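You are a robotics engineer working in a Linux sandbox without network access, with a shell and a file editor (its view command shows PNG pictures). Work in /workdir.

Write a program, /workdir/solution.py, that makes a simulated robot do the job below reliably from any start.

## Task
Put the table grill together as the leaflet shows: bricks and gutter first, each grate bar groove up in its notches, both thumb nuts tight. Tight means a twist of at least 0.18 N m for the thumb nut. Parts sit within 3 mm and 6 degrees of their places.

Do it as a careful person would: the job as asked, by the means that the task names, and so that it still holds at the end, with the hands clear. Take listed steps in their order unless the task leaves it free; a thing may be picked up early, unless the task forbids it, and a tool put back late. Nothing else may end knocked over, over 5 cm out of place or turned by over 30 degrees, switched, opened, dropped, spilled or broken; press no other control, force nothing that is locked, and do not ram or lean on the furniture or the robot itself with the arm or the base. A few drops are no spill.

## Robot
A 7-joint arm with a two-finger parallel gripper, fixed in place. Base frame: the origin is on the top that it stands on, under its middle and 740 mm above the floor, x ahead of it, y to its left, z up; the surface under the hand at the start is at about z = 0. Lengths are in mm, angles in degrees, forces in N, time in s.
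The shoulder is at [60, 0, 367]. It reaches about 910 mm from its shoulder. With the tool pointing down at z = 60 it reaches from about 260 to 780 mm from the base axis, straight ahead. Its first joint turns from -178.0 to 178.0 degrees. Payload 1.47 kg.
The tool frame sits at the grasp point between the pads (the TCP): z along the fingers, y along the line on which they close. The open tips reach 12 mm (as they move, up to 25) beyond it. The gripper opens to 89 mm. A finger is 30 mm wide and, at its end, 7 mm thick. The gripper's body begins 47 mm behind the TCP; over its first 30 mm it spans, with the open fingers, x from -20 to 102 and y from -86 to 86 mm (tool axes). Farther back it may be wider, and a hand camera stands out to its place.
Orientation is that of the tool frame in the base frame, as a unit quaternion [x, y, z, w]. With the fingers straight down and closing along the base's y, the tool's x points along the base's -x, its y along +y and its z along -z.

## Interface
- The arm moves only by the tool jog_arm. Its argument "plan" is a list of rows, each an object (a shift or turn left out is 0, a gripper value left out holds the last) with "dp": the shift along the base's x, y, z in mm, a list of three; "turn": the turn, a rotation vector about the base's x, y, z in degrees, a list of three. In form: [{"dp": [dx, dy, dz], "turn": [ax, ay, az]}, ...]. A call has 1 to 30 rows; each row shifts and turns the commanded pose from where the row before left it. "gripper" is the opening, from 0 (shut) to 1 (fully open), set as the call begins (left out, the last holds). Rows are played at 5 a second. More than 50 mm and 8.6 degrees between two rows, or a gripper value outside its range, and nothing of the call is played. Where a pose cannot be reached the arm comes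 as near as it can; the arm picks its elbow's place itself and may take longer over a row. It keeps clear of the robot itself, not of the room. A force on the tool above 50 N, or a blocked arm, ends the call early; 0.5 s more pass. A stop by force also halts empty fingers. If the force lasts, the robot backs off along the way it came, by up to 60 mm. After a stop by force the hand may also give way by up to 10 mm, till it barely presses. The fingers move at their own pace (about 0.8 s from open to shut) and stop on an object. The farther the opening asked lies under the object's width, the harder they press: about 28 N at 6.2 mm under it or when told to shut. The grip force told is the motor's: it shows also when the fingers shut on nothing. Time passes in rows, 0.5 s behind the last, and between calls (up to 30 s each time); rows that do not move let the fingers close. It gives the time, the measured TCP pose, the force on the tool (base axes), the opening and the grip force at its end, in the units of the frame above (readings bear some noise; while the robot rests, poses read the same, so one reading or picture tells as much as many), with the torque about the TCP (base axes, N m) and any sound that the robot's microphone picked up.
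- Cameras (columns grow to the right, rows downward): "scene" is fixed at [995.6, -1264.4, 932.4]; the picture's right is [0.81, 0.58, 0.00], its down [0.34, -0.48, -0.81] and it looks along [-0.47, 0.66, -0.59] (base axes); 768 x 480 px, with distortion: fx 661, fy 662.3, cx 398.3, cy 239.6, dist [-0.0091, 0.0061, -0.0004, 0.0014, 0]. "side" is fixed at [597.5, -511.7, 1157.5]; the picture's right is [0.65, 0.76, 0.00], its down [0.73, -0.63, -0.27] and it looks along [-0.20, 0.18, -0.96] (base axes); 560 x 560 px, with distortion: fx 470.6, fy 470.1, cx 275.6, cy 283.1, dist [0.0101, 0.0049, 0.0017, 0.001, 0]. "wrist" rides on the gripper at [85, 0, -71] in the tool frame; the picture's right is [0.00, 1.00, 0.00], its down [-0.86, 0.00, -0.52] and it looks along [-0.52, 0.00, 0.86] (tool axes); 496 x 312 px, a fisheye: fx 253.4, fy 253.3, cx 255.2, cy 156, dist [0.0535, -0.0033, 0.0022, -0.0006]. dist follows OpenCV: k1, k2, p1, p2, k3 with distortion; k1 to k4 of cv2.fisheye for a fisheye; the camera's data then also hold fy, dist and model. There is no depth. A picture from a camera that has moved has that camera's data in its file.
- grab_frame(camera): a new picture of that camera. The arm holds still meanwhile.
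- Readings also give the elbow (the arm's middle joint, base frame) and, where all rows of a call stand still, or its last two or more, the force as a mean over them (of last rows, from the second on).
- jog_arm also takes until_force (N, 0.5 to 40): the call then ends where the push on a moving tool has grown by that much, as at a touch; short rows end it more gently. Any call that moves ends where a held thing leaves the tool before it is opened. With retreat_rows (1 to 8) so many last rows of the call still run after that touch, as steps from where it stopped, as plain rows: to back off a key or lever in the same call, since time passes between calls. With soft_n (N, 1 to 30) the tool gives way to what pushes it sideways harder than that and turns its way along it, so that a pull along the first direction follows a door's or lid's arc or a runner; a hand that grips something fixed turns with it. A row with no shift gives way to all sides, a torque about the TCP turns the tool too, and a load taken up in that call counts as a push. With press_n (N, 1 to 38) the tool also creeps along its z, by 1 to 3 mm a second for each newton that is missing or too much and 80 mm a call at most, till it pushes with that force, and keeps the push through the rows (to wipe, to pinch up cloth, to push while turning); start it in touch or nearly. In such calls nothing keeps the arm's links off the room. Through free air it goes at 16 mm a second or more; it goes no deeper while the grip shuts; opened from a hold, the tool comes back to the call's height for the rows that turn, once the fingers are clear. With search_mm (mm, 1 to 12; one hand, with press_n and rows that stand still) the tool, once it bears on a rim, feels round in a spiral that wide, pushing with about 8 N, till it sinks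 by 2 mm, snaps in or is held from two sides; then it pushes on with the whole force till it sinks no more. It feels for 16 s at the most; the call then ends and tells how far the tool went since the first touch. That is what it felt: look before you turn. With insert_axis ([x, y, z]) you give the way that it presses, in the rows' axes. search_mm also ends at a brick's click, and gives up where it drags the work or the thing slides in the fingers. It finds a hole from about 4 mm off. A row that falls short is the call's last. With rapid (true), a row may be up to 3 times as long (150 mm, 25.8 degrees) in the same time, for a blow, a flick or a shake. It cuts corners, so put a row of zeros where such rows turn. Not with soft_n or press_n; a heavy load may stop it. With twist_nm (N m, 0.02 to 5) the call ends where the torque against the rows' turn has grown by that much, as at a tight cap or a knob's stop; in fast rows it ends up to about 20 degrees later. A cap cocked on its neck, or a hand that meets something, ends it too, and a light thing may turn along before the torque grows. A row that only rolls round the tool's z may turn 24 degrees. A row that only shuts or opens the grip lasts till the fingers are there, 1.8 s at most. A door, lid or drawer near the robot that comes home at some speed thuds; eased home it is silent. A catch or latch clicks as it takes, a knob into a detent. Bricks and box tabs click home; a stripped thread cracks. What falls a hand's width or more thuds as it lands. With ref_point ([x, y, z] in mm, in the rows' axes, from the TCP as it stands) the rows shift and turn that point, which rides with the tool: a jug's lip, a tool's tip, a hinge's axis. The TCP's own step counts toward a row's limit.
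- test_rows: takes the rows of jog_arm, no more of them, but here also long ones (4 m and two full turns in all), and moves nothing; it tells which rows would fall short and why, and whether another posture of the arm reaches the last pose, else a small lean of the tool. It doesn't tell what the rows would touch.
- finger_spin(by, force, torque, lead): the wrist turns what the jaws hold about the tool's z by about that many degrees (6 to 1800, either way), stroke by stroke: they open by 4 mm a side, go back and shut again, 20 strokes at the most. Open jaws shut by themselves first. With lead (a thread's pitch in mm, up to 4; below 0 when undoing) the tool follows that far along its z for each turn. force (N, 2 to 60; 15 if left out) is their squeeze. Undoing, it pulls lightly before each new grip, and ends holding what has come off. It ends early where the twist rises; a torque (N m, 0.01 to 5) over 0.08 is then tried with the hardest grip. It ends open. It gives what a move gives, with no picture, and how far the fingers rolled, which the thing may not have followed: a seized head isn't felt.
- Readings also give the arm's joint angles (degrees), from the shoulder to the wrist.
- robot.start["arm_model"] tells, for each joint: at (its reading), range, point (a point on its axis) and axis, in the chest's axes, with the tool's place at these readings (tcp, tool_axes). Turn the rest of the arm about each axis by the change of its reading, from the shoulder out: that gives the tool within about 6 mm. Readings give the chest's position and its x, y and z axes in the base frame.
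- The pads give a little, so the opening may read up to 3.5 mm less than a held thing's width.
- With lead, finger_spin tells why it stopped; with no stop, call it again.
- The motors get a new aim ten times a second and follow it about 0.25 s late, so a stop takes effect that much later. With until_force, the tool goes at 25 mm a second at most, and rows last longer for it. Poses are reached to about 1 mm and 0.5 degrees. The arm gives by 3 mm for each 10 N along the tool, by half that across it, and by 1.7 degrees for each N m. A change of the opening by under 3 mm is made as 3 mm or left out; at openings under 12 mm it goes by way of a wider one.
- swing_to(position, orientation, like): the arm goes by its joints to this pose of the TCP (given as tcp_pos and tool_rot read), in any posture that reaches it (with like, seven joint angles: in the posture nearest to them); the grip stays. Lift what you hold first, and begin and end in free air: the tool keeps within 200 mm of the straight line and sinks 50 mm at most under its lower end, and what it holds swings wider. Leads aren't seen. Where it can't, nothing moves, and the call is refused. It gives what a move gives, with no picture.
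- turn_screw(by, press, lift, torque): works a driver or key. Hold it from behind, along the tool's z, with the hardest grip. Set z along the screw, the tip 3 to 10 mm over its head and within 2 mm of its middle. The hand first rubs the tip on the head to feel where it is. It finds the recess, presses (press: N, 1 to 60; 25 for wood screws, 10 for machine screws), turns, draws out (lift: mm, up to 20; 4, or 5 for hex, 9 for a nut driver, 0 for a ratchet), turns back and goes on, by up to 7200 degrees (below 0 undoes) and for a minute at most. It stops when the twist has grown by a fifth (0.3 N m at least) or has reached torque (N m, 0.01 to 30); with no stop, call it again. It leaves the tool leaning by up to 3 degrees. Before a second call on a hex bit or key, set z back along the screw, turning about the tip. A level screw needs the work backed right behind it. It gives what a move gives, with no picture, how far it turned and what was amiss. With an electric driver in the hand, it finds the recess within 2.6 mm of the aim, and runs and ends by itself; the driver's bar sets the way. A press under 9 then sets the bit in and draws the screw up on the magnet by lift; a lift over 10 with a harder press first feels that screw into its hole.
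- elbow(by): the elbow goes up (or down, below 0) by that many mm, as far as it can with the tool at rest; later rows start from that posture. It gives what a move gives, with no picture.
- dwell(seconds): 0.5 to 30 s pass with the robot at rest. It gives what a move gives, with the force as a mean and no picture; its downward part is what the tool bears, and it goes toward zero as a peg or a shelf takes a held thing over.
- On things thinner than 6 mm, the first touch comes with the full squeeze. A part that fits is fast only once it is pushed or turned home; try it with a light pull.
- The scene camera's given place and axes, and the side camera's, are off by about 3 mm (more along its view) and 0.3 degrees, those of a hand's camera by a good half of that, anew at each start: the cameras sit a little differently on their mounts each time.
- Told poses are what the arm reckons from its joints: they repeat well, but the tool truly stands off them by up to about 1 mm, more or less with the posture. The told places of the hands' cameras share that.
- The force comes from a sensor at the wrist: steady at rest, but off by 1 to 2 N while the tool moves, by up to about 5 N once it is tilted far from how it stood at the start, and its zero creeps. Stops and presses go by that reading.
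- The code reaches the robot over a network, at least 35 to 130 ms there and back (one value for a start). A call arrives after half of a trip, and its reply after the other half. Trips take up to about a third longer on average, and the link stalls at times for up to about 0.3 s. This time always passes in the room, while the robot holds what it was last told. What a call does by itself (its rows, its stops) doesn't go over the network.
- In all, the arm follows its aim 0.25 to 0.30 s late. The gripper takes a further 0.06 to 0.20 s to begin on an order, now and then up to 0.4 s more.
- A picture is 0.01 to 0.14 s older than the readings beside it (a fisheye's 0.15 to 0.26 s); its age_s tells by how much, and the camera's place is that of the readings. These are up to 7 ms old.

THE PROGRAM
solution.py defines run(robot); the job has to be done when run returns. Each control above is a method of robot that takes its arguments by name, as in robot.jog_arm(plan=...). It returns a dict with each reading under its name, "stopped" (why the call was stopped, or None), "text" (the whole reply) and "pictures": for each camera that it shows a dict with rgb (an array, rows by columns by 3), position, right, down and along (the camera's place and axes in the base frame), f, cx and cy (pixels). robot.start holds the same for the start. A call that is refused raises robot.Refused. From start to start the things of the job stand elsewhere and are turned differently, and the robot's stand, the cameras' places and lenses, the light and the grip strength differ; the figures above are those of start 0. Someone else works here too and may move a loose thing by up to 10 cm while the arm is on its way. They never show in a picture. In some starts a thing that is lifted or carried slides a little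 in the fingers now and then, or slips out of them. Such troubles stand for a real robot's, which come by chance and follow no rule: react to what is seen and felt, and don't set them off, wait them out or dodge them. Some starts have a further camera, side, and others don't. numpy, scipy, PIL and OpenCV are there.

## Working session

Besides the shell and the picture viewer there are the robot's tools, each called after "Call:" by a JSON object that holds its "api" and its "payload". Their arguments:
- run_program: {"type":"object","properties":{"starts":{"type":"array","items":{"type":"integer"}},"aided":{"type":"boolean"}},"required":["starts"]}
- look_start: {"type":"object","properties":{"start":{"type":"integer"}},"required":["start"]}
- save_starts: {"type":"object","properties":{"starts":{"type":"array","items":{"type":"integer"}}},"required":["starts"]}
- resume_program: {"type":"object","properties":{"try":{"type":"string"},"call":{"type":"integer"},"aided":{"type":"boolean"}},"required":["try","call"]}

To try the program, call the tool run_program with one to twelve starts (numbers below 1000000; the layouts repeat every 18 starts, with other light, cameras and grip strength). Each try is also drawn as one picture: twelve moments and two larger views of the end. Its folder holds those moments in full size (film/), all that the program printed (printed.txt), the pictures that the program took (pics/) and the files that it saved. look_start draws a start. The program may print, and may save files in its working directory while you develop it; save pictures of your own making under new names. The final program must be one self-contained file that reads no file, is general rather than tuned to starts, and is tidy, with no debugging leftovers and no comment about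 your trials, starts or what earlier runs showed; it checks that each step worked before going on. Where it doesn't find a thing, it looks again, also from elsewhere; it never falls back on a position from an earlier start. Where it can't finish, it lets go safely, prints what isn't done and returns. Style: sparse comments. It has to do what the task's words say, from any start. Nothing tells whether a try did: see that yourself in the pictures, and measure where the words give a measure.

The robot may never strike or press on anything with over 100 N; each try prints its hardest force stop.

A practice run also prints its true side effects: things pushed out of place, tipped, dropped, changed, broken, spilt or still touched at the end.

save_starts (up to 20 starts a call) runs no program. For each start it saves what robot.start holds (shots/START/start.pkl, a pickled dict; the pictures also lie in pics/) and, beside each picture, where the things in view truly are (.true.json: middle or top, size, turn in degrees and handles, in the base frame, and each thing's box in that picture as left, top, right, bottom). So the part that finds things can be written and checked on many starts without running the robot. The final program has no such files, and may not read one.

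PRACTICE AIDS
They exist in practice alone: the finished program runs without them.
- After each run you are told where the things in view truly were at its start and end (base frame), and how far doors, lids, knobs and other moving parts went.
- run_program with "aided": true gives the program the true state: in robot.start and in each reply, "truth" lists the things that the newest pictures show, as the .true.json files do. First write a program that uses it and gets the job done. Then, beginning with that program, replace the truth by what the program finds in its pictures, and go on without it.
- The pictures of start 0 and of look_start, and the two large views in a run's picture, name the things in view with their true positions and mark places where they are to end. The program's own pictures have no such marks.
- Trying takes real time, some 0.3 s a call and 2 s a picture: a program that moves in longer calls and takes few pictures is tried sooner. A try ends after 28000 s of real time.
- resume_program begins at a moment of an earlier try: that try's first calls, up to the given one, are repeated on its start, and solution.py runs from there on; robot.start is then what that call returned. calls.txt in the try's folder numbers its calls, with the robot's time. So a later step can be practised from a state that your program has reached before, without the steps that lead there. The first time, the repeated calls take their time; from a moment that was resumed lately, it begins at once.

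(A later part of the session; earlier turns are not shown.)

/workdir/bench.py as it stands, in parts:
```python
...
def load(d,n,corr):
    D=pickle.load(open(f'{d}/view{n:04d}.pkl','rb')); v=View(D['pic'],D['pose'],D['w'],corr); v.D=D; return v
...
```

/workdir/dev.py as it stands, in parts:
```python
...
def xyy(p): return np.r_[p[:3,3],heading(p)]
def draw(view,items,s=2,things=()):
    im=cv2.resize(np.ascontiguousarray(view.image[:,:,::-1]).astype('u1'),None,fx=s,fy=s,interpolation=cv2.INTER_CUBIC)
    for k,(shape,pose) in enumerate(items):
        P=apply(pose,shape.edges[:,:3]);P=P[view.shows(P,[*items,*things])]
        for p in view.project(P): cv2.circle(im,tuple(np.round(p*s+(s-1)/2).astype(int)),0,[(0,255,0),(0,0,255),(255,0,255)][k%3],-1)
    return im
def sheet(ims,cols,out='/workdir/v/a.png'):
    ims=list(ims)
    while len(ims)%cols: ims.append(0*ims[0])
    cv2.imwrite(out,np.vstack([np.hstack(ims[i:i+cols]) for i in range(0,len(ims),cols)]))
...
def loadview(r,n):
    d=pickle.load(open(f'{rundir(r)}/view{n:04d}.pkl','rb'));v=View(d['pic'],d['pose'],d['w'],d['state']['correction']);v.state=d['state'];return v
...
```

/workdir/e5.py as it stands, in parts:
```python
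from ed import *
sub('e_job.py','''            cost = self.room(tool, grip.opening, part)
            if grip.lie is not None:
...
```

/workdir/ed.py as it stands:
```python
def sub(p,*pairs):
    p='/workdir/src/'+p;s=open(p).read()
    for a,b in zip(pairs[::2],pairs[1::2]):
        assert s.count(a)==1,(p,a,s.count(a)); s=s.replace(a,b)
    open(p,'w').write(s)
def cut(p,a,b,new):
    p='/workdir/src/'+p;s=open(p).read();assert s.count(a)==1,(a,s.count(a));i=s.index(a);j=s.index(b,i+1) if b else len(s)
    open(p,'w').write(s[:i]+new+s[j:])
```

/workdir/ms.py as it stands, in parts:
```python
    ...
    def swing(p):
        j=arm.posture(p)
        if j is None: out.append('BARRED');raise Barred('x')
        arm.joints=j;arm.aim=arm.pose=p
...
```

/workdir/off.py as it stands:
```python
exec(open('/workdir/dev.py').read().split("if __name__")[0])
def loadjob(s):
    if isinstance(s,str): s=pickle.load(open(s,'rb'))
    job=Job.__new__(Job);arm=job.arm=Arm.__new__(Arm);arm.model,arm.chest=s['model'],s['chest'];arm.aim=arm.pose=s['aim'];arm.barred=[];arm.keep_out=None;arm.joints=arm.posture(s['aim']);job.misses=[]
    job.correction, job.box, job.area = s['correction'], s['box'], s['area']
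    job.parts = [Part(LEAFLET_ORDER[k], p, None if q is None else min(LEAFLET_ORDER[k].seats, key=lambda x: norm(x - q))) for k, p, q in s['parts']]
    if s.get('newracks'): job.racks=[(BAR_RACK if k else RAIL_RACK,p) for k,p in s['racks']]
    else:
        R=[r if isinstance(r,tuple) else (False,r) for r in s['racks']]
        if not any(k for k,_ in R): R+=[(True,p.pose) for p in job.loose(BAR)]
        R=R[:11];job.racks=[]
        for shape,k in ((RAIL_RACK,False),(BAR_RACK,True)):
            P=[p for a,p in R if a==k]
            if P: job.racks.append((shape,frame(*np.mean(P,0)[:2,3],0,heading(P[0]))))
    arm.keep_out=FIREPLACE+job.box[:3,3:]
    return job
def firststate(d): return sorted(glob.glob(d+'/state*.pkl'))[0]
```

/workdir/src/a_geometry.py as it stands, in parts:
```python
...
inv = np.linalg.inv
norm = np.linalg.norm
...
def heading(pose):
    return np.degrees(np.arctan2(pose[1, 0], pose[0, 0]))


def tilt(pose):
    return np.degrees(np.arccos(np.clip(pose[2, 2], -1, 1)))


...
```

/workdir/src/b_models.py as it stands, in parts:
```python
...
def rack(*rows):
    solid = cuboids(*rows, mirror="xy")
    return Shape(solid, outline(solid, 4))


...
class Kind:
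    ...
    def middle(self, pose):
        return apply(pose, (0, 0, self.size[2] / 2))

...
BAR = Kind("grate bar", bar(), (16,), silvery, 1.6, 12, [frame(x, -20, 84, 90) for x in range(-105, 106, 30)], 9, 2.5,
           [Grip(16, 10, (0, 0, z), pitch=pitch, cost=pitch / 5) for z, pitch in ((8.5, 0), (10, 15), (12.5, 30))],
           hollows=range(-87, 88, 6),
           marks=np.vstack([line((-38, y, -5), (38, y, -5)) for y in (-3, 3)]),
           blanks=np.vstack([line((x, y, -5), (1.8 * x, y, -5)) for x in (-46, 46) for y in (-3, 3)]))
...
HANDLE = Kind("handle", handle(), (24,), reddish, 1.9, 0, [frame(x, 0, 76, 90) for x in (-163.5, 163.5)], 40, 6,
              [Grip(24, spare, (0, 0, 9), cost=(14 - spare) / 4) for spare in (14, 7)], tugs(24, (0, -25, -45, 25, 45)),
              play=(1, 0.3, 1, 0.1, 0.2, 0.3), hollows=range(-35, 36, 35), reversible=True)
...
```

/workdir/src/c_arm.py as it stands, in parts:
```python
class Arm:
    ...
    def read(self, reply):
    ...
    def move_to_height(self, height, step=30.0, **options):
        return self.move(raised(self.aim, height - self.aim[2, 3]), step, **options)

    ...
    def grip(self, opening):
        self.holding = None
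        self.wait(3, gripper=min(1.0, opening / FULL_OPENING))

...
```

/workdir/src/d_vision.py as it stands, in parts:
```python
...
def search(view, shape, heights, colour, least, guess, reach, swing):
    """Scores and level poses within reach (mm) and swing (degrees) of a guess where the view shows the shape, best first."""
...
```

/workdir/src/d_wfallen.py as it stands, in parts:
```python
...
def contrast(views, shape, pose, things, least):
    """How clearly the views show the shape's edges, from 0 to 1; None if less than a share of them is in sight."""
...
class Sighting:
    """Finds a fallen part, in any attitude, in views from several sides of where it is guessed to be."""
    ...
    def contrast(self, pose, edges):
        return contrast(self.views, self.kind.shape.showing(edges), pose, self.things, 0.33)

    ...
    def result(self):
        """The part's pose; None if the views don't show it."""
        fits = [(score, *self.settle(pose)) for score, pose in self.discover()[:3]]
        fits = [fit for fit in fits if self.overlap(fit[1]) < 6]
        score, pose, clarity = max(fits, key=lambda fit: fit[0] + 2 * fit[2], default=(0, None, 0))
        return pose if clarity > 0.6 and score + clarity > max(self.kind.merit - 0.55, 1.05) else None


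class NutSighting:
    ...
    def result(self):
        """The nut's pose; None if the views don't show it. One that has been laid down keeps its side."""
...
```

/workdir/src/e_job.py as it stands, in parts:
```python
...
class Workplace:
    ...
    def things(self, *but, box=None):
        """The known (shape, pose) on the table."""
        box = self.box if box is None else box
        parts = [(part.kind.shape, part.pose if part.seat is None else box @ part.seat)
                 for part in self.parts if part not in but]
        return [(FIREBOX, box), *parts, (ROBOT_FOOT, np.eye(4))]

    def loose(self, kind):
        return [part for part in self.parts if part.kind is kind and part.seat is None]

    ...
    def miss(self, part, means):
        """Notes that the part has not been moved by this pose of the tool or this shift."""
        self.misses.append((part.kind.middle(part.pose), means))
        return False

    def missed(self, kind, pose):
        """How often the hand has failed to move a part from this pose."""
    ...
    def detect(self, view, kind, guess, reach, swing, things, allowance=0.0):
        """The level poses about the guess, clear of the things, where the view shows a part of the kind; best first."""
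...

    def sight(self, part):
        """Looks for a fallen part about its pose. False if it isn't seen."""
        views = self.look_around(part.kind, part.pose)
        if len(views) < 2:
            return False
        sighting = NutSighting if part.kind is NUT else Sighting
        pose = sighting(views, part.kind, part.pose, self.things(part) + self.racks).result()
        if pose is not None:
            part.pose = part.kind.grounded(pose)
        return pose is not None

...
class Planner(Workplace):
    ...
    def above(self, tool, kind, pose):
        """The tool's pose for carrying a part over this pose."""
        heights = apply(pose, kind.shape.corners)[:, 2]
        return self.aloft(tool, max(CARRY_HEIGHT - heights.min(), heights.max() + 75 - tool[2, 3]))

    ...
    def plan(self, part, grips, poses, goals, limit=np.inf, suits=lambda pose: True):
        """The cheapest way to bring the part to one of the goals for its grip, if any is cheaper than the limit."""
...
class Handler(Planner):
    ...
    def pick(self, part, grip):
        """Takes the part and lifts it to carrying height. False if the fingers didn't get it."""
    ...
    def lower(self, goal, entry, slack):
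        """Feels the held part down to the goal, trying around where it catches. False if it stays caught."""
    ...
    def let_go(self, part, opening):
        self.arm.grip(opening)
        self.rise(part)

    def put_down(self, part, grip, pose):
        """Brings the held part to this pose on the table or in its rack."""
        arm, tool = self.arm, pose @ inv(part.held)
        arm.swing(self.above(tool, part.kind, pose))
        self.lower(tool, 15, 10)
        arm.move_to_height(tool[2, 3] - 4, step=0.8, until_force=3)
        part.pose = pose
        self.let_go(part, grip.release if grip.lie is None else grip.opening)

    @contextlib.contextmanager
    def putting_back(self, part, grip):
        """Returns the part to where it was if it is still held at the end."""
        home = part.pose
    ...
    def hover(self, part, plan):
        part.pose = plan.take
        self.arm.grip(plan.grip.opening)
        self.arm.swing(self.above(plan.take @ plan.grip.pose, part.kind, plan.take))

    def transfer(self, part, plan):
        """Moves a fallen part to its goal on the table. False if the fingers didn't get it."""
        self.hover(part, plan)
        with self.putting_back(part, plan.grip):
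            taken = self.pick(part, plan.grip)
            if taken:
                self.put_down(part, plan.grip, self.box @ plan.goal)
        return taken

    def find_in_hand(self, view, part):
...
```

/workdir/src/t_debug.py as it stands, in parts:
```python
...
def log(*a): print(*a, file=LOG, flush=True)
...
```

View /workdir/v/a.png

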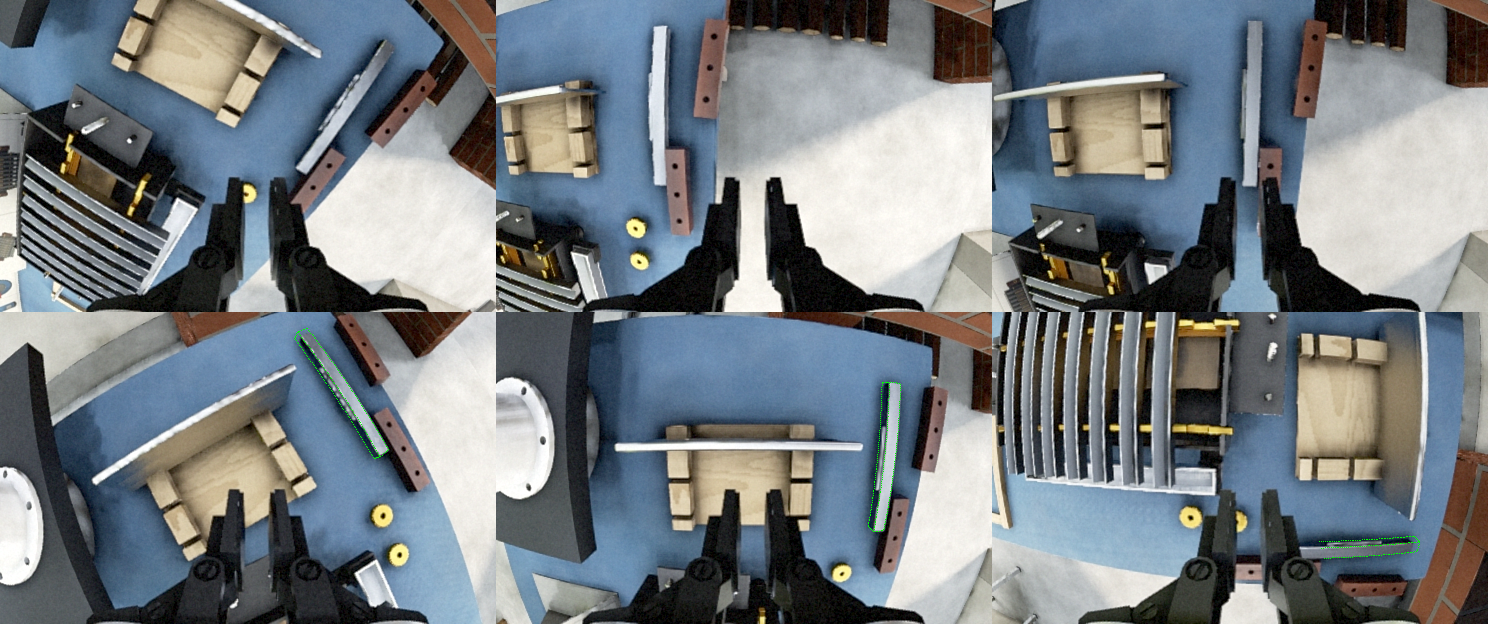

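```bash
cd /workdir; rm -f v/a.png; cat > t.py <<'E'
exec(open('/workdir/off.py').read())
r='046_start79'
ims=[]
for n in (765,784,1761):
    d=pickle.load(open(f'runs/{r}/drop{n:04d}.pkl','rb'));V=[loadview(r,k) for k in d['views']]
    job=loadjob(V[0].state);part=job.parts[d['part']]
    print(n,[(p.kind.name,xyy(p.pose).round()) for p in job.parts if p.seat is None],job.area)
    S=Sighting(V,BAR,d['fell'],job.things(part)+job.racks)
    ov=S.overlap
    def o(p):
        x=ov(p);print('   ',BAR.middle(p).round(),round(heading(p)),round(tilt(p)),round(x,1));return x
    S.overlap=o
    print(S.result())
    ims+=[draw(v,[(p.kind.shape,p.pose) for p in job.loose(HANDLE)],1) for v in V]
sheet(ims,3)
E
python t.py; grep -n "handle" runs/046_start79/printed.txt | head
```

```text
765 [('thumb nut', array([ 445., -226.,    0.,    0.])), ('thumb nut', array([ 446., -171.,    0.,    0.])), ('handle', array([ 509., -112.,   -0.,  -87.])), ('handle', array([500.,  31.,  -0.,  84.])), ('wind shield', array([295.,   1.,   6.,   4.])), ('grate bar', array([458.,  -8.,   8., -91.]))] [[ 164.7   532.29]
 [-733.87   95.46]]
    [466.  -7.  10.] -91 91 0
    [467.  -8.  17.] -91 5 0
    [464.  44.  11.] -90 109 0
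    [465. -63.   8.] -87 180 0
    [466. -61.  11.] -90 88 0
    [473. -11.  36.] -97 25 0
    [474. -11.  38.] 82 153 0
    [473.   2.  35.] -84 111 0
    [326.   7.  69.] -178 127 6.7
    [333.  10.  39.] -178 57 5.6
    [467.  -8.   8.] -91 80 0
    [467.  47.   8.] -91 94 0
    [465. -62.   9.] -91 88 0
[[ -0.01   0.17   0.99 459.42]
 [ -1.    -0.01  -0.01  -7.65]
 [  0.    -0.99   0.17   6.61]
 [  0.     0.     0.     1.  ]]
784 [('thumb nut', array([ 445., -226.,    0.,    0.])), ('thumb nut', array([ 446., -171.,    0.,    0.])), ('handle', array([ 509., -112.,   -0.,  -87.])), ('handle', array([500.,  31.,  -0.,  84.])), ('wind shield', array([295.,   1.,   6.,   4.])), ('grate bar', array([459.,  -8.,  47., -91.]))] [[ 164.7   532.29]
 [-733.87   95.46]]
    [483.  -9.  10.] 92 179 6.2
    [482.  -8.  13.] 94 162 6.2
    [480.  -5.  21.] 89 64 6.9
    [485. -65.  12.] 95 178 6.6
    [476. -12.  32.] -82 70 1.4
    [485. -61.  18.] -87 159 6.9
    [489. -11.  32.] -94 153 4.4
    [299.   8.  38.] 2 48 6.0
    [301.  10.  26.] 3 132 6.5
    [340.   9.  59.] -178 133 7.4
    [476. -13.  28.] -81 150 4.1
None
1761 [('thumb nut', array([ 445., -226.,    0.,    0.])), ('thumb nut', array([ 446., -171.,    0.,    0.])), ('handle', array([ 509., -112.,   -0.,  -87.])), ('handle', array([500.,  31.,  -0.,  84.])), ('wind shield', array([295.,   1.,   6.,   4.])), ('grate bar', array([478., -12.,  23., -84.]))] [[ 164.7   532.29]
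 [-733.87   95.46]]
    [482.  -9.  10.] -88 82 11.0
    [482.  -7.  14.] 91 176 6.7
    [483.  -9.  19.] 92 7 8.2
    [486. -10.   9.] 89 98 8.7
    [484. -63.  10.] 92 95 8.2
    [484. -56.  15.] 91 175 6.7
    [492. -13.  38.] 84 150 1.4
    [479. -15.  27.] 96 169 5.0
    [ 486. -102.   11.] -87 176 6.5
    [346.   9.  48.] -179 40 7.3
    [492. -14.  37.] 84 159 1.9
    [480. -10.  14.] 92 66 9.9
None
```

View /workdir/v/a.png

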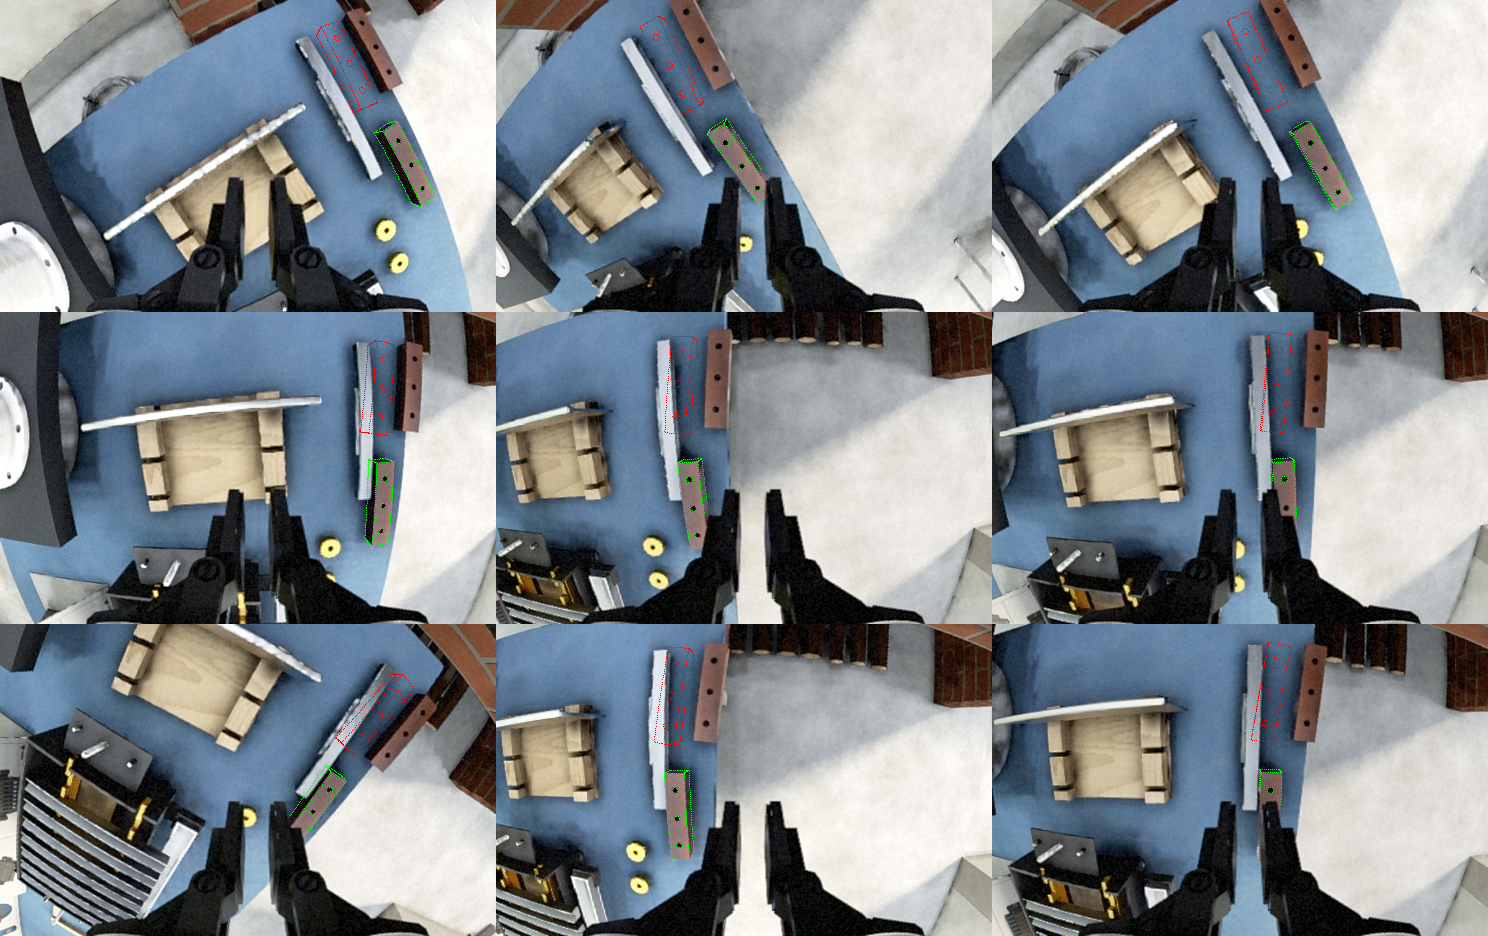

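```bash
cd /workdir; cat st.py; python st.py 2>&1 | tail -45 | cut -c1-200; sed -n 1168,1209p runs/046_start79/log.txt | cut -c1-190
```

```text
import glob,re
ok=bad=0
for f in sorted(glob.glob('runs/0[2-4]*/log.txt')):
    L=open(f).read().split('\n')
    for i,l in enumerate(L):
        m=re.match(r'TRANSFER True \[\s*(\S+)\s+(\S+)\s+(\S+)\s*\] h \S+ tilt 90',l)
        if m and float(m.group(3))>45:
            z=float(m.group(3));nxt=next((x for x in L[i+1:] if x.startswith(('TRANSFER','SIGHT'))),'')
            blk=L[i-8:i];thud=any('thud' in x for x in blk)
            tr=next((x for x in reversed(L[:i]) if 'TRY' in x),'');rel=[x for x in blk if 'gripper' in x]
            lastjog=[x for x in blk if "'until_force': 3" in x]
            print(f[5:-8],'bar' if z>80 else 'hdl',m.group(1),m.group(2),'ok  ' if nxt.startswith('TRANSFER True') else 'FAIL','thud'*thud,re.sub(r' M .*','',tr)[5:], re.search(r'F=\[.*?\]',lastjog[-1]).group(0) if lastjog else '')
029_start32 bar 420.7 -397.7 ok     uvz [-0.07 -0.33  2.18] rot [ 0.08  0.08 -0.08] F [ 0.1 -0.2  0.6] F=[0.2, -0.2, 0.8]
029_start32 bar 416.1 -355.6 ok     uvz [ 0.12 -0.76 -1.67] rot [-0.11 -0.15 -0.14] F [-0.1  0.1  0.3] F=[0.0, 0.1, 0.7]
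029_start32 bar 417.8 -356.6 ok     uvz [-0.28 -0.68 -2.29] rot [-0.24 -0.22  0.26] F [0.29 0.21 0.6 ] F=[-0.1, 0.4, 0.9]
029_start32 bar 416.1 -355.6 ok     uvz [ 0.22  0.04 -1.88] rot [ 0.16 -0.14  0.08] F [-0.01  0.3  -0.8 ] F=[-0.2, 0.2, 0.6]
029_start32 bar 486.1 -357.5 ok     uvz [-0.34 -0.28 -0.72] rot [-0.12 -0.18  0.1 ] F [-0.31  0.29  0.2 ] F=[-0.1, 0.0, 0.4]
029_start32 bar 461.1 -177.6 ok     uvz [-0.65 -0.44  2.14] rot [-0.12 -0.06  0.  ] F [-0.11  0.5   0.2 ] F=[-0.3, -0.1, 0.2]
029_start32 bar 490.4 -360.2 ok     uvz [-0.63  0.12 -1.04] rot [ 0.04 -0.18  0.23] F [ 0.4   0.11 -0.2 ] F=[-0.4, 0.4, 0.3]
029_start32 bar 465.5 -175.2 ok     uvz [-0.26 -0.4   1.7 ] rot [ 0.   -0.29 -0.09] F [0.29 0.31 0.  ] F=[-0.1, 0.2, 0.1]
034_start44 hdl 410.3 -379.2 ok     uvz [-0.26  0.2  -1.01] rot [-0.06 -0.15 -0.22] F [0.58 0.53 0.4 ] F=[-0.5, 0.7, 0.8]
034_start46 bar 473.9 -310.1 ok     uvz [-0.02 -0.45  0.8 ] rot [ 0.16  0.06 -0.1 ] F [-1.71 -1.59  1.3 ] F=[1.6, -1.5, 1.3]
034_start47 bar 370.6 -436.6 ok     uvz [-0.21 -0.16 -0.27] rot [-0.21  0.05  0.02] F [ 0.88 -0.71  0.7 ] F=[0.4, 1.0, 1.3]
038_start52 bar 391.7 -377.1 ok     uvz [-0.52 -0.21 -0.4 ] rot [-0.07 -0.05  0.01] F [ 0.45 -0.57  0.1 ] F=[0.6, 0.5, 0.6]
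038_start53 bar 421.9 -270.7 FAIL   uvz [-0.11 -0.09 -0.1 ] rot [0.08 0.07 0.03] F [ 1.67  0.76 -0.9 ] F=[-0.8, 1.6, -1.0]
039_start54 bar 410.6 -370.9 ok     uvz [-0.03 -0.03 -0.26] rot [ 0.14 -0.15 -0.21] F [ 0.82 -0.12  0.5 ] F=[0.0, 0.7, 1.0]
039_start54 bar 422. -334.2 FAIL   uvz [-0.19  0.07  0.04] rot [-0.05  0.01  0.12] F [ 0.95 -0.51  0.1 ] F=[0.4, 0.5, 0.9]
039_start54 bar 480. -420.7 ok     uvz [ 0.23  0.18 -0.86] rot [-0.11  0.07  0.15] F [-0.08 -0.21  0.1 ] F=[0.6, -0.1, 0.5]
039_start54 bar 412.1 -414.4 ok     uvz [-0.35  0.    0.5 ] rot [-0.04 -0.21 -0.06] F [ 0.13  0.72 -0.4 ] F=[-0.3, 0.1, 0.1]
039_start54 bar 475.5 -422.7 ok     uvz [-0.43 -0.78 -0.05] rot [ 0.06 -0.22 -0.12] F [ 0.31 -0.07 -0.3 ] F=[0.5, 0.2, 0.1]
039_start55 bar 429.8 -340.7 ok     uvz [-0.22 -0.12  0.14] rot [-0.01 -0.1   0.12] F [1.24 1.26 0.1 ] F=[-1.2, 0.8, 0.5]
039_start55 bar 504.3 -420.1 ok     uvz [ 0.11 -0.1  -0.41] rot [-0.    0.02  0.08] F [1.03 0.87 2.2 ] F=[-0.9, 1.0, 2.5]
039_start56 bar 394.8 -344.6 ok     uvz [-0.56  0.35 -0.53] rot [-0.07  0.04 -0.07] F [ 0.36 -0.57 -1.3 ] F=[0.4, 0.4, -0.8]
039_start56 bar 408.5 -298.5 FAIL   uvz [-0.21 -0.19  0.27] rot [-0.13  0.03  0.12] F [-0.03 -0.71 -1.3 ] F=[0.7, 0.0, -1.2]
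039_start56 bar 462.8 -433.3 ok     uvz [-0.07 -0.29  1.02] rot [ 0.1   0.14 -0.27] F [-0.24 -0.63 -1.1 ] F=[0.4, -0.3, -0.4]
039_start57 bar 380.2 -430.2 ok     uvz [-0.07 -0.01  0.71] rot [0.05 0.13 0.16] F [ 0.54 -3.27 -0.3 ] F=[3.0, 0.5, 0.0]
039_start57 hdl 424. -423.1 ok     uvz [-0.7   0.15  0.47] rot [ 0.05 -0.21  0.21] F [ 1.07 -3.73  0.  ] F=[3.7, 1.1, 0.4]
039_start58 bar 479.8 -81.8 FAIL   uvz [-0.5  -0.38  0.51] rot [ 0.13  0.1  -0.04] F [-0.92 -0.23  0.7 ] F=[0.3, -0.9, 0.5]
039_start58 bar 479.8 -81.8 ok     uvz [-0.11 -0.46  0.01] rot [ 0.04  0.1  -0.25] F [-1.11 -0.11  0.2 ] F=[0.0, -1.1, 0.6]
039_start59 bar 487.1 -386.5 FAIL   uvz [ 0.1  -0.4   0.43] rot [-0.14  0.16  0.04] F [-0.94  0.41 -0.5 ] F=[-0.3, -0.9, 0.0]
039_start59 hdl 522.2 -342.3 ok     uvz [ 0.03 -0.31  0.98] rot [ 0.    0.2  -0.01] F [-1.65  0.45 -0.8 ] F=[-0.6, -1.4, -0.3]
042_start10 bar 278.2 -335.4 FAIL   uvz [-0.22 -0.   -0.06] rot [ 0.18  0.07 -0.07] F [ 0.31 -0.59 -1.9 ] F=[0.4, 0.2, -2.0]
045_start61 bar 502.5 -200.8 FAIL thud  uvz [-0.18 -0.26  0.53] rot [ 0.04 -0.07  0.04] F [-0.1 -0.2  0.9] F=[0.5, -0.3, 1.0]
046_start79 bar 439.2 -118. FAIL   uvz [-0.25  0.52  1.41] rot [ 0.12 -0.06  0.05] F [ 1.51  1.08 -0.  ] F=[-1.1, 1.4, 0.1]
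  plan grate bar None
  plan grate bar grip 4 take psi -119 give psi -89
    #716 t=1140.5 jog_arm 3 {'gripper': np.float64(0.48423423423423423)} p=[498.2, -234.6, 204.2] w=43.2/0.1 F=[-0.1, 0.4, 0.0] M=[-0.04, -0.01, 0.04] 
    #717 t=1141.9 swing_to 0 {} p=[478.8, -278.0, 184.2] w=43.2/0.1 F=[-0.2, 0.1, 0.1] M=[0.02, 0.0, 0.07] J=[-14  28  -1 112 -53  68 138] 
    #718 t=1148.2 jog_arm 28 {'until_force': 8} p=[489.4, -258.4, 49.5] w=43.2/0.1 F=[-0.1, 0.3, 0.1] M=[0.0, 0.01, 0.07] 
    #719 t=1149.2 jog_arm 2 {} p=[489.2, -258.3, 49.7] w=43.2/0.0 F=[-0.1, 0.3, 0.0] M=[0.0, 0.02, 0.06] 
  LOOK 720 aim error [-0.51  0.16  1.3   0.07 -0.09 -0.19]
  refine grate bar share 0.86 change [-0.    1.15 -0.    0.   -0.   -0.15] at [ 469.13 -281.55    8.01] -119.15
    #721 t=1150.2 jog_arm 1 {'until_force': 5} p=[487.7, -258.1, 49.6] w=43.2/0.0 F=[0.0, 0.3, 0.3] M=[0.03, 0.01, 0.06] 
    #722 t=1153.0 jog_arm 11 {'until_force': 5} p=[477.5, -278.5, 30.7] w=43.2/0.0 F=[-0.1, 0.0, 0.2] M=[0.05, 0.0, 0.05] 
    #723 t=1154.6 jog_arm 3 {'gripper': 0.0} p=[476.8, -277.9, 30.5] w=20.8/28.0 F=[0.5, -0.1, 1.2] M=[-0.02, 0.02, 0.08] 
    #724 t=1156.8 jog_arm 8 {'until_force': 9} p=[477.0, -278.0, 69.9] w=20.8/28.0 F=[0.1, 0.1, -1.0] M=[0.03, 0.02, 0.03] 
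    #725 t=1162.2 jog_arm 24 {'until_force': 9} p=[477.2, -278.1, 185.0] w=20.8/27.9 F=[0.0, 0.4, -1.0] M=[0.01, 0.01, 0.06] 
    #726 t=1163.1 jog_arm 1 {} p=[477.3, -278.1, 184.8] w=20.8/28.2 F=[-0.1, 0.3, -0.9] M=[0.03, 0.0, 0.06] 
  HELD True
    #727 t=1166.3 swing_to 0 {} p=[436.8, -139.9, 265.1] w=18.9/28.0 F=[-0.9, 1.3, -1.6] M=[-0.15, -0.11, -0.09] J=[-37  10   0 119  31  80  38] 
    #728 t=1167.9 jog_arm 5 {} p=[436.9, -139.9, 137.0] w=18.9/27.9 F=[-1.3, 1.3, -1.5] M=[-0.16, -0.15, -0.11] J=[-36  24   0 122  35  65  29] 
    #729 t=1169.5 jog_arm 5 {'until_force': 2} p=[436.6, -139.8, 124.5] w=18.9/28.1 F=[-0.9, 1.2, -1.4] M=[-0.16, -0.11, -0.08] J=[-36  26   0 122  35  63  28] 
    #730 t=1176.1 jog_arm 30 {'until_force': 1.5} p=[436.5, -140.8, 103.4] w=18.9/27.8 F=[-1.1, 1.5, 0.0] M=[-0.16, -0.17, -0.12] J=[-36  29   0 121  36  61  27] stopped in row 30: the force
  TRY uvz [-0.25  0.52  1.41] rot [ 0.12 -0.06  0.05] F [ 1.51  1.08 -0.  ] M [-0.17  0.16 -0.12]
  LOWER True 1
    #731 t=1177.3 jog_arm 7 {'until_force': 3} p=[436.6, -140.9, 103.4] w=18.9/27.7 F=[-1.1, 1.4, 0.1] M=[-0.13, -0.12, -0.1] J=[-36  29   0 121  36  61  27] stopped in row 3: the force on t
    #732 t=1178.9 jog_arm 3 {'gripper': np.float64(0.48423423423423423)} p=[436.6, -140.9, 103.3] w=42.9/0.0 F=[-1.1, 1.5, -0.2] M=[-0.17, -0.13, -0.1] J=[-36  29   0 121  36  61  27] 
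    #733 t=1180.2 jog_arm 3 {} p=[436.3, -140.1, 132.4] w=42.9/0.0 F=[-1.1, 1.2, -0.4] M=[-0.12, -0.13, -0.1] J=[-36  25   0 122  35  64  29] 
    #734 t=1181.8 jog_arm 5 {} p=[436.4, -139.9, 267.0] w=42.9/0.0 F=[-0.8, 1.4, -0.1] M=[-0.17, -0.11, -0.08] J=[-36  10  -2 119  31  81  38] 
PUT BACK
TRANSFER True [ 439.2 -118.    95.1] h 100 tilt 90 y_z 0.00
  plan grate bar grip 2 take psi 1 give psi -119
    #735 t=1185.0 jog_arm 3 {'gripper': np.float64(0.42792792792792794)} p=[436.4, -139.9, 266.5] w=38.1/0.0 F=[-0.7, 1.3, -0.3] M=[-0.15, -0.09, -0.07] J=[-36  10  -2 119  31  81  38] 
    #736 t=1186.9 swing_to 0 {} p=[456.9, -117.2, 265.2] w=38.1/0.0 F=[-0.5, 1.0, -0.1] M=[-0.1, -0.04, 0.12] J=[-18  26   7  95 -10  99  -9] 
    #737 t=1193.3 jog_arm 29 {'until_force': 8} p=[477.5, -117.7, 125.7] w=38.1/0.1 F=[-0.4, 0.9, 0.1] M=[-0.1, -0.05, 0.12] J=[-16  42   6  94 -11  85  -6] 
    #738 t=1194.4 jog_arm 2 {} p=[477.2, -117.6, 125.8] w=38.1/0.1 F=[-0.4, 0.9, 0.0] M=[-0.09, -0.04, 0.12] J=[-16  42   6  94 -11  85  -6] 
  LOOK 739 aim error [ 0.57 -0.08  0.52 -0.23 -0.02  0.03]
  refine grate bar share 0.00 change [ 0.   -0.08  0.    0.    0.   -0.54] at [ 431.22 -118.18   95.08] 91.83
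    #740 t=1195.3 jog_arm 1 {'until_force': 5} p=[477.2, -117.6, 125.8] w=38.1/0.1 F=[-0.5, 1.0, -0.2] M=[-0.1, -0.02, 0.12] J=[-16  42   6  94 -11  85  -6] 
    #741 t=1198.2 jog_arm 11 {'until_force': 5} p=[457.7, -117.5, 103.0] w=38.1/0.0 F=[-0.5, 0.9, 0.0] M=[-0.09, -0.05, 0.12] J=[-17  41   6  99 -12  80  -6] 
    #742 t=1200.0 jog_arm 3 {'gripper': 0.0} p=[457.7, -117.5, 103.0] w=0.0/22.6 F=[-0.3, 1.0, 0.1] M=[-0.1, -0.04, 0.12] J=[-17  41   6 100 -12  80  -6] 
    #743 t=1201.8 jog_arm 3 {'gripper': np.float64(0.42792792792792794)} p=[457.7, -117.5, 103.0] w=38.1/0.1 F=[-0.2, 1.0, 0.2] M=[-0.1, -0.04, 0.12] J=[-17  41   6 100 -12  80  -6] 
    #744 t=1203.8 jog_arm 7 {} p=[477.7, -117.1, 125.4] w=38.1/0.1 F=[-0.3, 1.1, -0.2] M=[-0.11, -0.01, 0.13] J=[-16  42   6  94 -11  84  -6] 
    #745 t=1206.2 jog_arm 5 {} p=[458.5, -117.5, 265.8] w=38.1/0.1 F=[-0.1, 1.2, -0.1] M=[-0.12, 0.01, 0.14] J=[-16  26   6  94 -10  99  -9] 
  HELD False
TRANSFER False [ 474.3 -309.5   13. ] h -119 tilt 0 y_z -0.00
```

```bash
cd /workdir; cat > st.py <<'E'
import glob,re,sys
for f in sorted(glob.glob('runs/0[2-9]*/log.txt')):
    if f[5:8]<(sys.argv[1] if len(sys.argv)>1 else '0'): continue
    L=open(f).read().split('\n')
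    for i,l in enumerate(L):
        m=re.match(r'TRANSFER True \[\s*(\S+)\s+(\S+)\s+(\S+)\s*\] h \S+ tilt 90',l)
        if m and float(m.group(3))>80:
            j=max(k for k in range(i) if "{'gripper': 0.0}" in L[k])
            W=lambda a,b:[re.search(r' w=([\d.]+)',x).group(1) for x in L[a:b] if ' w=' in x and float(re.search(r'/([\d.]+) F',x).group(1))>10]
            w=W(j,i);e=next(k for k in range(i+1,len(L)) if L[k].startswith(('TRANSFER','SIGHT')));w2=W(i,e)
            sh=[x.split('at')[0][17:60] if 0 else re.search(r'share (\S+) change \[(.*?)\]',x).groups() for x in L[i:e] if 'refine grate' in x]
            print(f[5:-8],'ok  ' if L[e].startswith('TRANSFER True') else 'FAIL',w[0],w[-1],'|',w2[:1],w2[-1:],sh and (sh[0][0],sh[0][1].split()[1],sh[0][1].split()[5]),'slip'*any('left the tool' in x for x in L[i:e]))
E
python st.py
```

```text
029_start32 ok   26.0 26.0 | ['22.1'] ['22.1'] [] 
029_start32 ok   22.1 22.1 | ['26.0'] ['26.0'] [] 
029_start32 ok   26.0 26.0 | ['22.1'] ['22.1'] [] 
029_start32 ok   22.1 22.1 | ['26.0'] ['26.0'] [] 
029_start32 ok   16.1 16.1 | ['20.7'] ['20.5'] ('0.00', '-0.36', '0.48') 
029_start32 ok   20.7 20.7 | ['16.1'] ['16.1'] ('0.00', '-0.81', '0.13') 
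029_start32 ok   16.1 16.1 | ['20.7'] ['20.5'] ('0.00', '-0.49', '0.78') 
029_start32 ok   20.7 20.7 | ['16.1'] ['16.1'] ('0.00', '-0.35', '0.47') 
034_start46 ok   20.9 20.9 | ['16.0'] ['16.0'] ('0.23', '0.7', '0.96') 
034_start47 ok   22.0 22.0 | ['25.9'] ['25.9'] [] 
038_start52 ok   22.1 22.1 | ['25.9'] ['25.9'] [] 
038_start53 FAIL 22.1 22.1 | [] [] [] 
039_start54 ok   20.9 20.4 | ['16.1'] ['16.1'] ('0.38', '-0.97', '-0.08') 
039_start54 FAIL 16.1 16.1 | [] [] [] 
039_start54 ok   20.9 20.4 | ['16.1'] ['16.1'] ('0.23', '0.31', '-0.14') 
039_start54 ok   20.9 20.9 | ['21.1'] ['21.1'] ('0.08', '-0.24', '-0.27') 
039_start54 ok   20.9 20.9 | ['16.1'] ['16.1'] ('0.23', '0.14', '-0.21') 
039_start55 ok   20.8 20.8 | ['16.0'] ['16.0'] ('0.15', '0.74', '-0.3') 
039_start55 ok   20.8 20.8 | ['16.0'] ['16.0'] ('0.46', '1.07', '-0.14') 
039_start56 ok   16.1 16.1 | ['16.1'] ['16.1'] ('0.37', '0.54', '-0.97') 
039_start56 FAIL 16.1 16.1 | [] [] [] 
039_start56 ok   20.9 20.9 | ['16.1'] ['16.1'] ('0.00', '-0.73', '0.21') 
039_start57 ok   20.8 20.0 | ['15.9'] ['15.9'] ('0.01', '-0.33', '-1.41') 
039_start58 FAIL 20.6 19.2 | ['0.0'] ['0.0'] ('0.07', '-0.36', '1.21') 
039_start58 ok   20.6 20.6 | ['16.1'] ['16.1'] ('0.01', '-1.46', '0.23') 
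039_start59 FAIL 20.3 20.3 | ['16.0'] ['0.0'] ('0.53', '-0.65', '-0.29') slip
042_start10 FAIL 28.8 28.8 | [] [] [] 
045_start61 FAIL 16.1 16.1 | ['0.0'] ['0.0'] ('0.01', '0.75', '0.63') 
046_start79 FAIL 20.8 18.9 | ['0.0'] ['0.0'] ('0.00', '-0.08', '-0.54') 
```

```bash
cd /workdir; python - <<'E'
from ed import *
sub('e_job.py',
'''    def sight(self, part):
''','''    def review(self, views, fallen):
        """Finds those other parts on the table again that the views don't show where they were."""
        for part in self.parts:
            if part is not fallen and part.seat is None and part.kind.rest == 0:
                things = self.things(part, fallen)
                clarity = contrast(views, part.kind.shape, part.pose, things, 0.6)
                if clarity is not None and clarity < 0.45:
                    found = (pose for view in views for pose in self.detect(view, part.kind, part.pose, 120, 90, things))
                    part.pose = next(found, part.pose)

    def sight(self, part):
''',
'''            return False
        sighting = NutSighting''','''            return False
        self.review(views, part)
        sighting = NutSighting''',
'''    def put_down(self, part, grip, pose):
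        """Brings the held part to this pose on the table or in its rack."""
        arm, tool = self.arm, pose @ inv(part.held)
        arm.swing(self.above(tool, part.kind, pose))
        self.lower(tool, 15, 10)
        arm.move_to_height(tool[2, 3] - 4, step=0.8, until_force=3)
        part.pose = pose
        self.let_go(part, grip.release if grip.lie is None else grip.opening)
''','''    def put_down(self, part, grip, pose):
        """Leaves the held part in this pose on the table or in its rack. False if it would topple there."""
        arm, tool = self.arm, pose @ inv(part.held)
        arm.swing(self.above(tool, part.kind, pose))
        self.lower(tool, 15, 10)
        arm.move_to_height(tool[2, 3] - 4, step=0.8, until_force=3)
        if abs(pose[2, 0]) > 0.9 > abs(part.pose[2, 0]) and arm.width < arm.holding - 1:  # it sits askew in the fingers
            return False
        part.pose = pose
        self.let_go(part, grip.release if grip.lie is None else grip.opening)
        return True
''',
'''        """Moves a fallen part to its goal on the table. False if the fingers didn't get it."""
        self.hover(part, plan)
        with self.putting_back(part, plan.grip):
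            taken = self.pick(part, plan.grip)
            if taken:
                self.put_down(part, plan.grip, self.box @ plan.goal)
        return taken
''','''        """Moves a fallen part to its goal on the table. False if it stays where it was."""
        self.hover(part, plan)
        with self.putting_back(part, plan.grip):
            return self.pick(part, plan.grip) and self.put_down(part, plan.grip, self.box @ plan.goal)
''')
E
cat > rv.py <<'E'
import os
os.environ['OMP_NUM_THREADS']=os.environ['OPENBLAS_NUM_THREADS']='1'
exec(open('/workdir/off.py').read());cv2.setNumThreads(1)
def one(f):
    r=f.split('/')[-2];d=pickle.load(open(f,'rb'))
    V=[loadview(r,k) for k in d['views']]
    if len(V)<2: return [],[]
    job=loadjob(V[0].state);fallen=job.parts[d['part']];C=[];out=[]
    old=[p.pose for p in job.parts]
    for part in job.parts:
        if part is not fallen and part.seat is None and part.kind.rest==0:
            c=contrast(V,part.kind.shape,part.pose,job.things(part,fallen),0.6)
            if c is not None: C.append((part.kind.name,c))
    t0=time.time();job.review(V,fallen)
    for p,o in zip(job.parts,old):
        if norm((p.pose-o)[:3,3])>4: out.append(f'{r[:3]}_{r[9:]}:{f[-8:-4]} {fallen.kind.name[-3:]}/{p.kind.name[-3:]} {o[:2,3].round().astype(int)}>{p.pose[:2,3].round().astype(int)}')
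    return C,out
F=[f for f in sorted(glob.glob('/workdir/runs/04[3-6]*/drop*.pkl')) if 'start79' not in f or int(f[-8:-4])<800]
from multiprocessing import Pool
with Pool(2) as p: R=p.map(one,F,1)
C=sum((c for c,_ in R),[]);print(len(F))
for k in set(n for n,_ in C): print(k,np.percentile([c for n,c in C if n==k],[2,10,25,50,90]))
O=sum((o for _,o in R),[])
for i in range(0,len(O),3): print(' | '.join(O[i:i+3]))
E
time python rv.py
```

```text
171
firebrick [0.52 0.58 0.64 0.72 0.82]
fat gutter [0.64 0.64 0.65 0.67 0.69]
handle [0.2  0.43 0.67 0.74 0.84]
thumb nut [0.48 0.57 0.67 0.78 0.86]
045_64:0273 ick/dle [ 507 -124]>[ 503 -125] | 045_64:0312 ick/dle [ 507 -124]>[ 501 -125] | 045_64:0355 ick/dle [ 507 -124]>[ 503 -125]
045_64:0398 ick/dle [ 507 -124]>[ 502 -125] | 045_64:0441 ick/dle [ 507 -124]>[ 502 -125] | 045_64:0484 ick/dle [ 507 -124]>[ 502 -125]
045_64:0527 ick/dle [ 507 -124]>[ 502 -125] | 045_64:0570 ick/dle [ 507 -124]>[ 502 -125] | 045_64:0614 ick/dle [ 507 -124]>[ 503 -125]
046_79:0755 bar/dle [500  31]>[544  36] | 046_79:0765 bar/dle [500  31]>[544  35] | 046_79:0784 bar/dle [500  31]>[544  35]
046_79:0794 bar/dle [500  31]>[544  36]
real	0m11.914s
user	0m21.380s
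sys	0m0.683s
```

```bash
cd /workdir; cat > lw.py <<'E'
"""per insertion: tries, first height, final offset"""
import sys,re,glob
for d in sorted(sum((glob.glob(f'/workdir/runs/{p}*') for p in sys.argv[1].split(',')),[])):
    T=[];out=[];name=''
    for l in open(d+'/log.txt'):
        if l.startswith('  INHAND'): name=l.split()[-3][:3]
        if l.startswith('  TRY'): T.append([float(x) for x in re.search(r'\[(.*?)\]',l).group(1).split()])
        if l.startswith('  LOWER'):
            if len(T)>int(sys.argv[2]) and name: out.append(f"{name}{len(T)}{'' if 'True' in l else '!'}(z{T[0][2]:.0f}>{T[-1][0]:.1f},{T[-1][1]:.1f},{T[-1][2]:.1f})")
            T=[];name=''
    print(d[-11:].replace('start',''),*out)
E
python lw.py 043,044,045,046 2; grep -E "PREPARED|REFIND" runs/046_start76/log.txt; grep -nE "refine box|TRY|LOWER" runs/046_start76/log.txt | awk '/refine box/{print; n=0} /TRY/{if(n++<1)print} /LOWER/{print}' | cut -c1-140 | sed -n 10,48p
```

```text
PREPARED call 24 [-0.68  1.4  -1.4  -0.06  0.01  0.12] [0, 0, 0, 0, 0, 0, 0]
60:  refine box share 0.49 change [-0.95 -0.01  0.    0.   -0.    0.  ] at [356.75  66.     6.  ] 1.15
65:  refine box share 0.52 change [ 1.14 -0.91 -0.   -0.   -0.   -0.05] at [ 379.32 -612.14   12.  ] 79.36
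67:  refine box share 0.55 change [ 0.76 -0.06 -0.    0.   -0.    0.04] at [ 379.34 -612.38   12.  ] 79.41
68:  refine box share 0.52 change [-1.78 -0.53 -0.    0.    0.   -0.05] at [ 308.41 -598.94   12.  ] 79.36
70:  refine box share 0.52 change [-0.04 -0.08 -0.    0.    0.    0.01] at [ 308.48 -599.     12.  ] 79.37
71:  refine box share 0.63 change [ 1.81  0.57  0.   -0.   -0.   -0.41] at [ 341.99 -605.21   12.  ] 79.00
73:  refine box share 0.56 change [ 0.83  0.25 -0.   -0.   -0.    0.03] at [ 341.71 -605.33   12.  ] 79.03
74:  refine box share 0.69 change [ 0.68  1.28 -0.   -0.    0.   -0.27] at [ 273.08 -592.19   12.  ] 79.14
76:  refine box share 0.60 change [-0.    0.13 -0.    0.    0.    0.05] at [ 272.95 -592.17   12.  ] 79.19
77:  refine box share 0.50 change [ 0.55 -0.68 -0.   -0.   -0.   -0.06] at [ 414.98 -618.67   12.  ] 79.35
79:  refine box share 0.57 change [-0.01 -0.08 -0.    0.   -0.   -0.09] at [ 415.06 -618.7    12.  ] 79.26
80:  refine box share 0.60 change [ 1.73  0.66  0.   -0.   -0.    0.1 ] at [ 449.89 -625.28   12.  ] 79.51
82:  refine box share 0.54 change [ 1.76 -0.24 -0.   -0.   -0.   -0.04] at [ 450.08 -625.56   12.  ] 79.47
83:  refine box share 0.62 change [ 1.74  0.44 -0.    0.    0.   -0.01] at [ 484.1 -631.3   12. ] 79.41
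85:  refine box share 0.61 change [ 0.04  0.02 -0.    0.    0.    0.04] at [ 484.09 -631.26   12.  ] 79.44
86:  refine box share 0.60 change [-0.72 -1.4  -0.    0.    0.    0.12] at [ 519.46 -638.05   12.  ] 79.54
88:  refine box share 0.60 change [ 0.01  0.01 -0.    0.    0.   -0.03] at [ 519.45 -638.05   12.  ] 79.51
89:  refine box share 0.08 change [-2.58 -0.46 -0.    0.    0.    0.15] at [ 586.68 -571.68   12.  ] 90.15
91:  refine box share 0.04 change [-0.07 -0.02  0.    0.    0.   -0.01] at [ 586.69 -566.74   12.  ] 90.14
92:  refine box share 0.34 change [-1.6   0.14 -0.   -0.    0.    0.07] at [ 168.03 -566.69   12.  ] 88.30
94:  refine box share 0.22 change [-2.74  0.01  0.   -0.    0.    0.02] at [ 168.06 -565.43   12.  ] 88.32
95:  refine box share 0.40 change [ 2.54 -0.23 -0.    0.    0.   -0.6 ] at [ 290.29 -590.55   12.  ] 92.93
97:  refine box share 0.41 change [ 2.52 -0.05 -0.    0.   -0.   -0.12] at [ 290.37 -591.02   12.  ] 92.81
98:  refine box share 0.40 change [-1.46 -1.12 -0.    0.    0.    0.86] at [ 502.62 -636.89   12.  ] 66.16
100:  refine box share 0.16 change [-1.33 -0.45  0.    0.    0.    0.35] at [ 502.5  -638.29   12.  ] 66.51
124:  refine box share 0.75 change [ 0.25  0.18  0.   -0.    0.    0.01] at [ 294.02 -296.3    -0.03] 94.69
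128:  TRY uvz [0.09 0.24 0.18] rot [-0.24 -0.11  0.26] F [-0.11 -0.09 -1.8 ] M [ 0.02 -0.01  0.  ]
129:  LOWER True 1
161:  refine box share 0.60 change [ 0.16 -0.09  0.   -0.    0.   -0.09] at [ 294.29 -296.38   -0.03] 94.59
165:  TRY uvz [0.63 0.34 0.69] rot [ 0.13 -0.09 -0.15] F [-0.01 -0.1  -2.  ] M [0.03 0.01 0.  ]
166:  LOWER True 1
198:  refine box share 0.64 change [ 0.29  0.17  0.   -0.   -0.    0.01] at [ 294.03 -296.27   -0.03] 94.69
202:  TRY uvz [ 0.39 -0.02  0.22] rot [0.19 0.28 0.17] F [ 0.08 -0.21 -1.6 ] M [0.03 0.01 0.  ]
203:  LOWER True 1
219:  refine box share 0.77 change [-0.68 -1.05  0.    0.   -0.    0.41] at [338.98  97.65   0.  ] 1.29
221:  refine box share 0.75 change [-0.95 -0.02  0.    0.   -0.    0.02] at [339.03  97.63   0.  ] 1.31
236:  refine box share 0.66 change [-0.53  0.63  0.    0.    0.   -0.07] at [ 293.63 -297.12   -0.03] 94.61
240:  TRY uvz [-0.48 -0.21  9.8 ] rot [ 0.   -0.02  0.01] F [ 0.19 -0.12 -0.2 ] M [ 0.04  0.14 -0.01]
292:  LOWER True 14Traceback (most recent call last):
  File "/workdir/lw.py", line 5, in <module>
    for l in open(d+'/log.txt'):
             ~~~~^^^^^^^^^^^^^^
FileNotFoundError: [Errno 2] No such file or directory: '/workdir/runs/043_start12/log.txt'
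```

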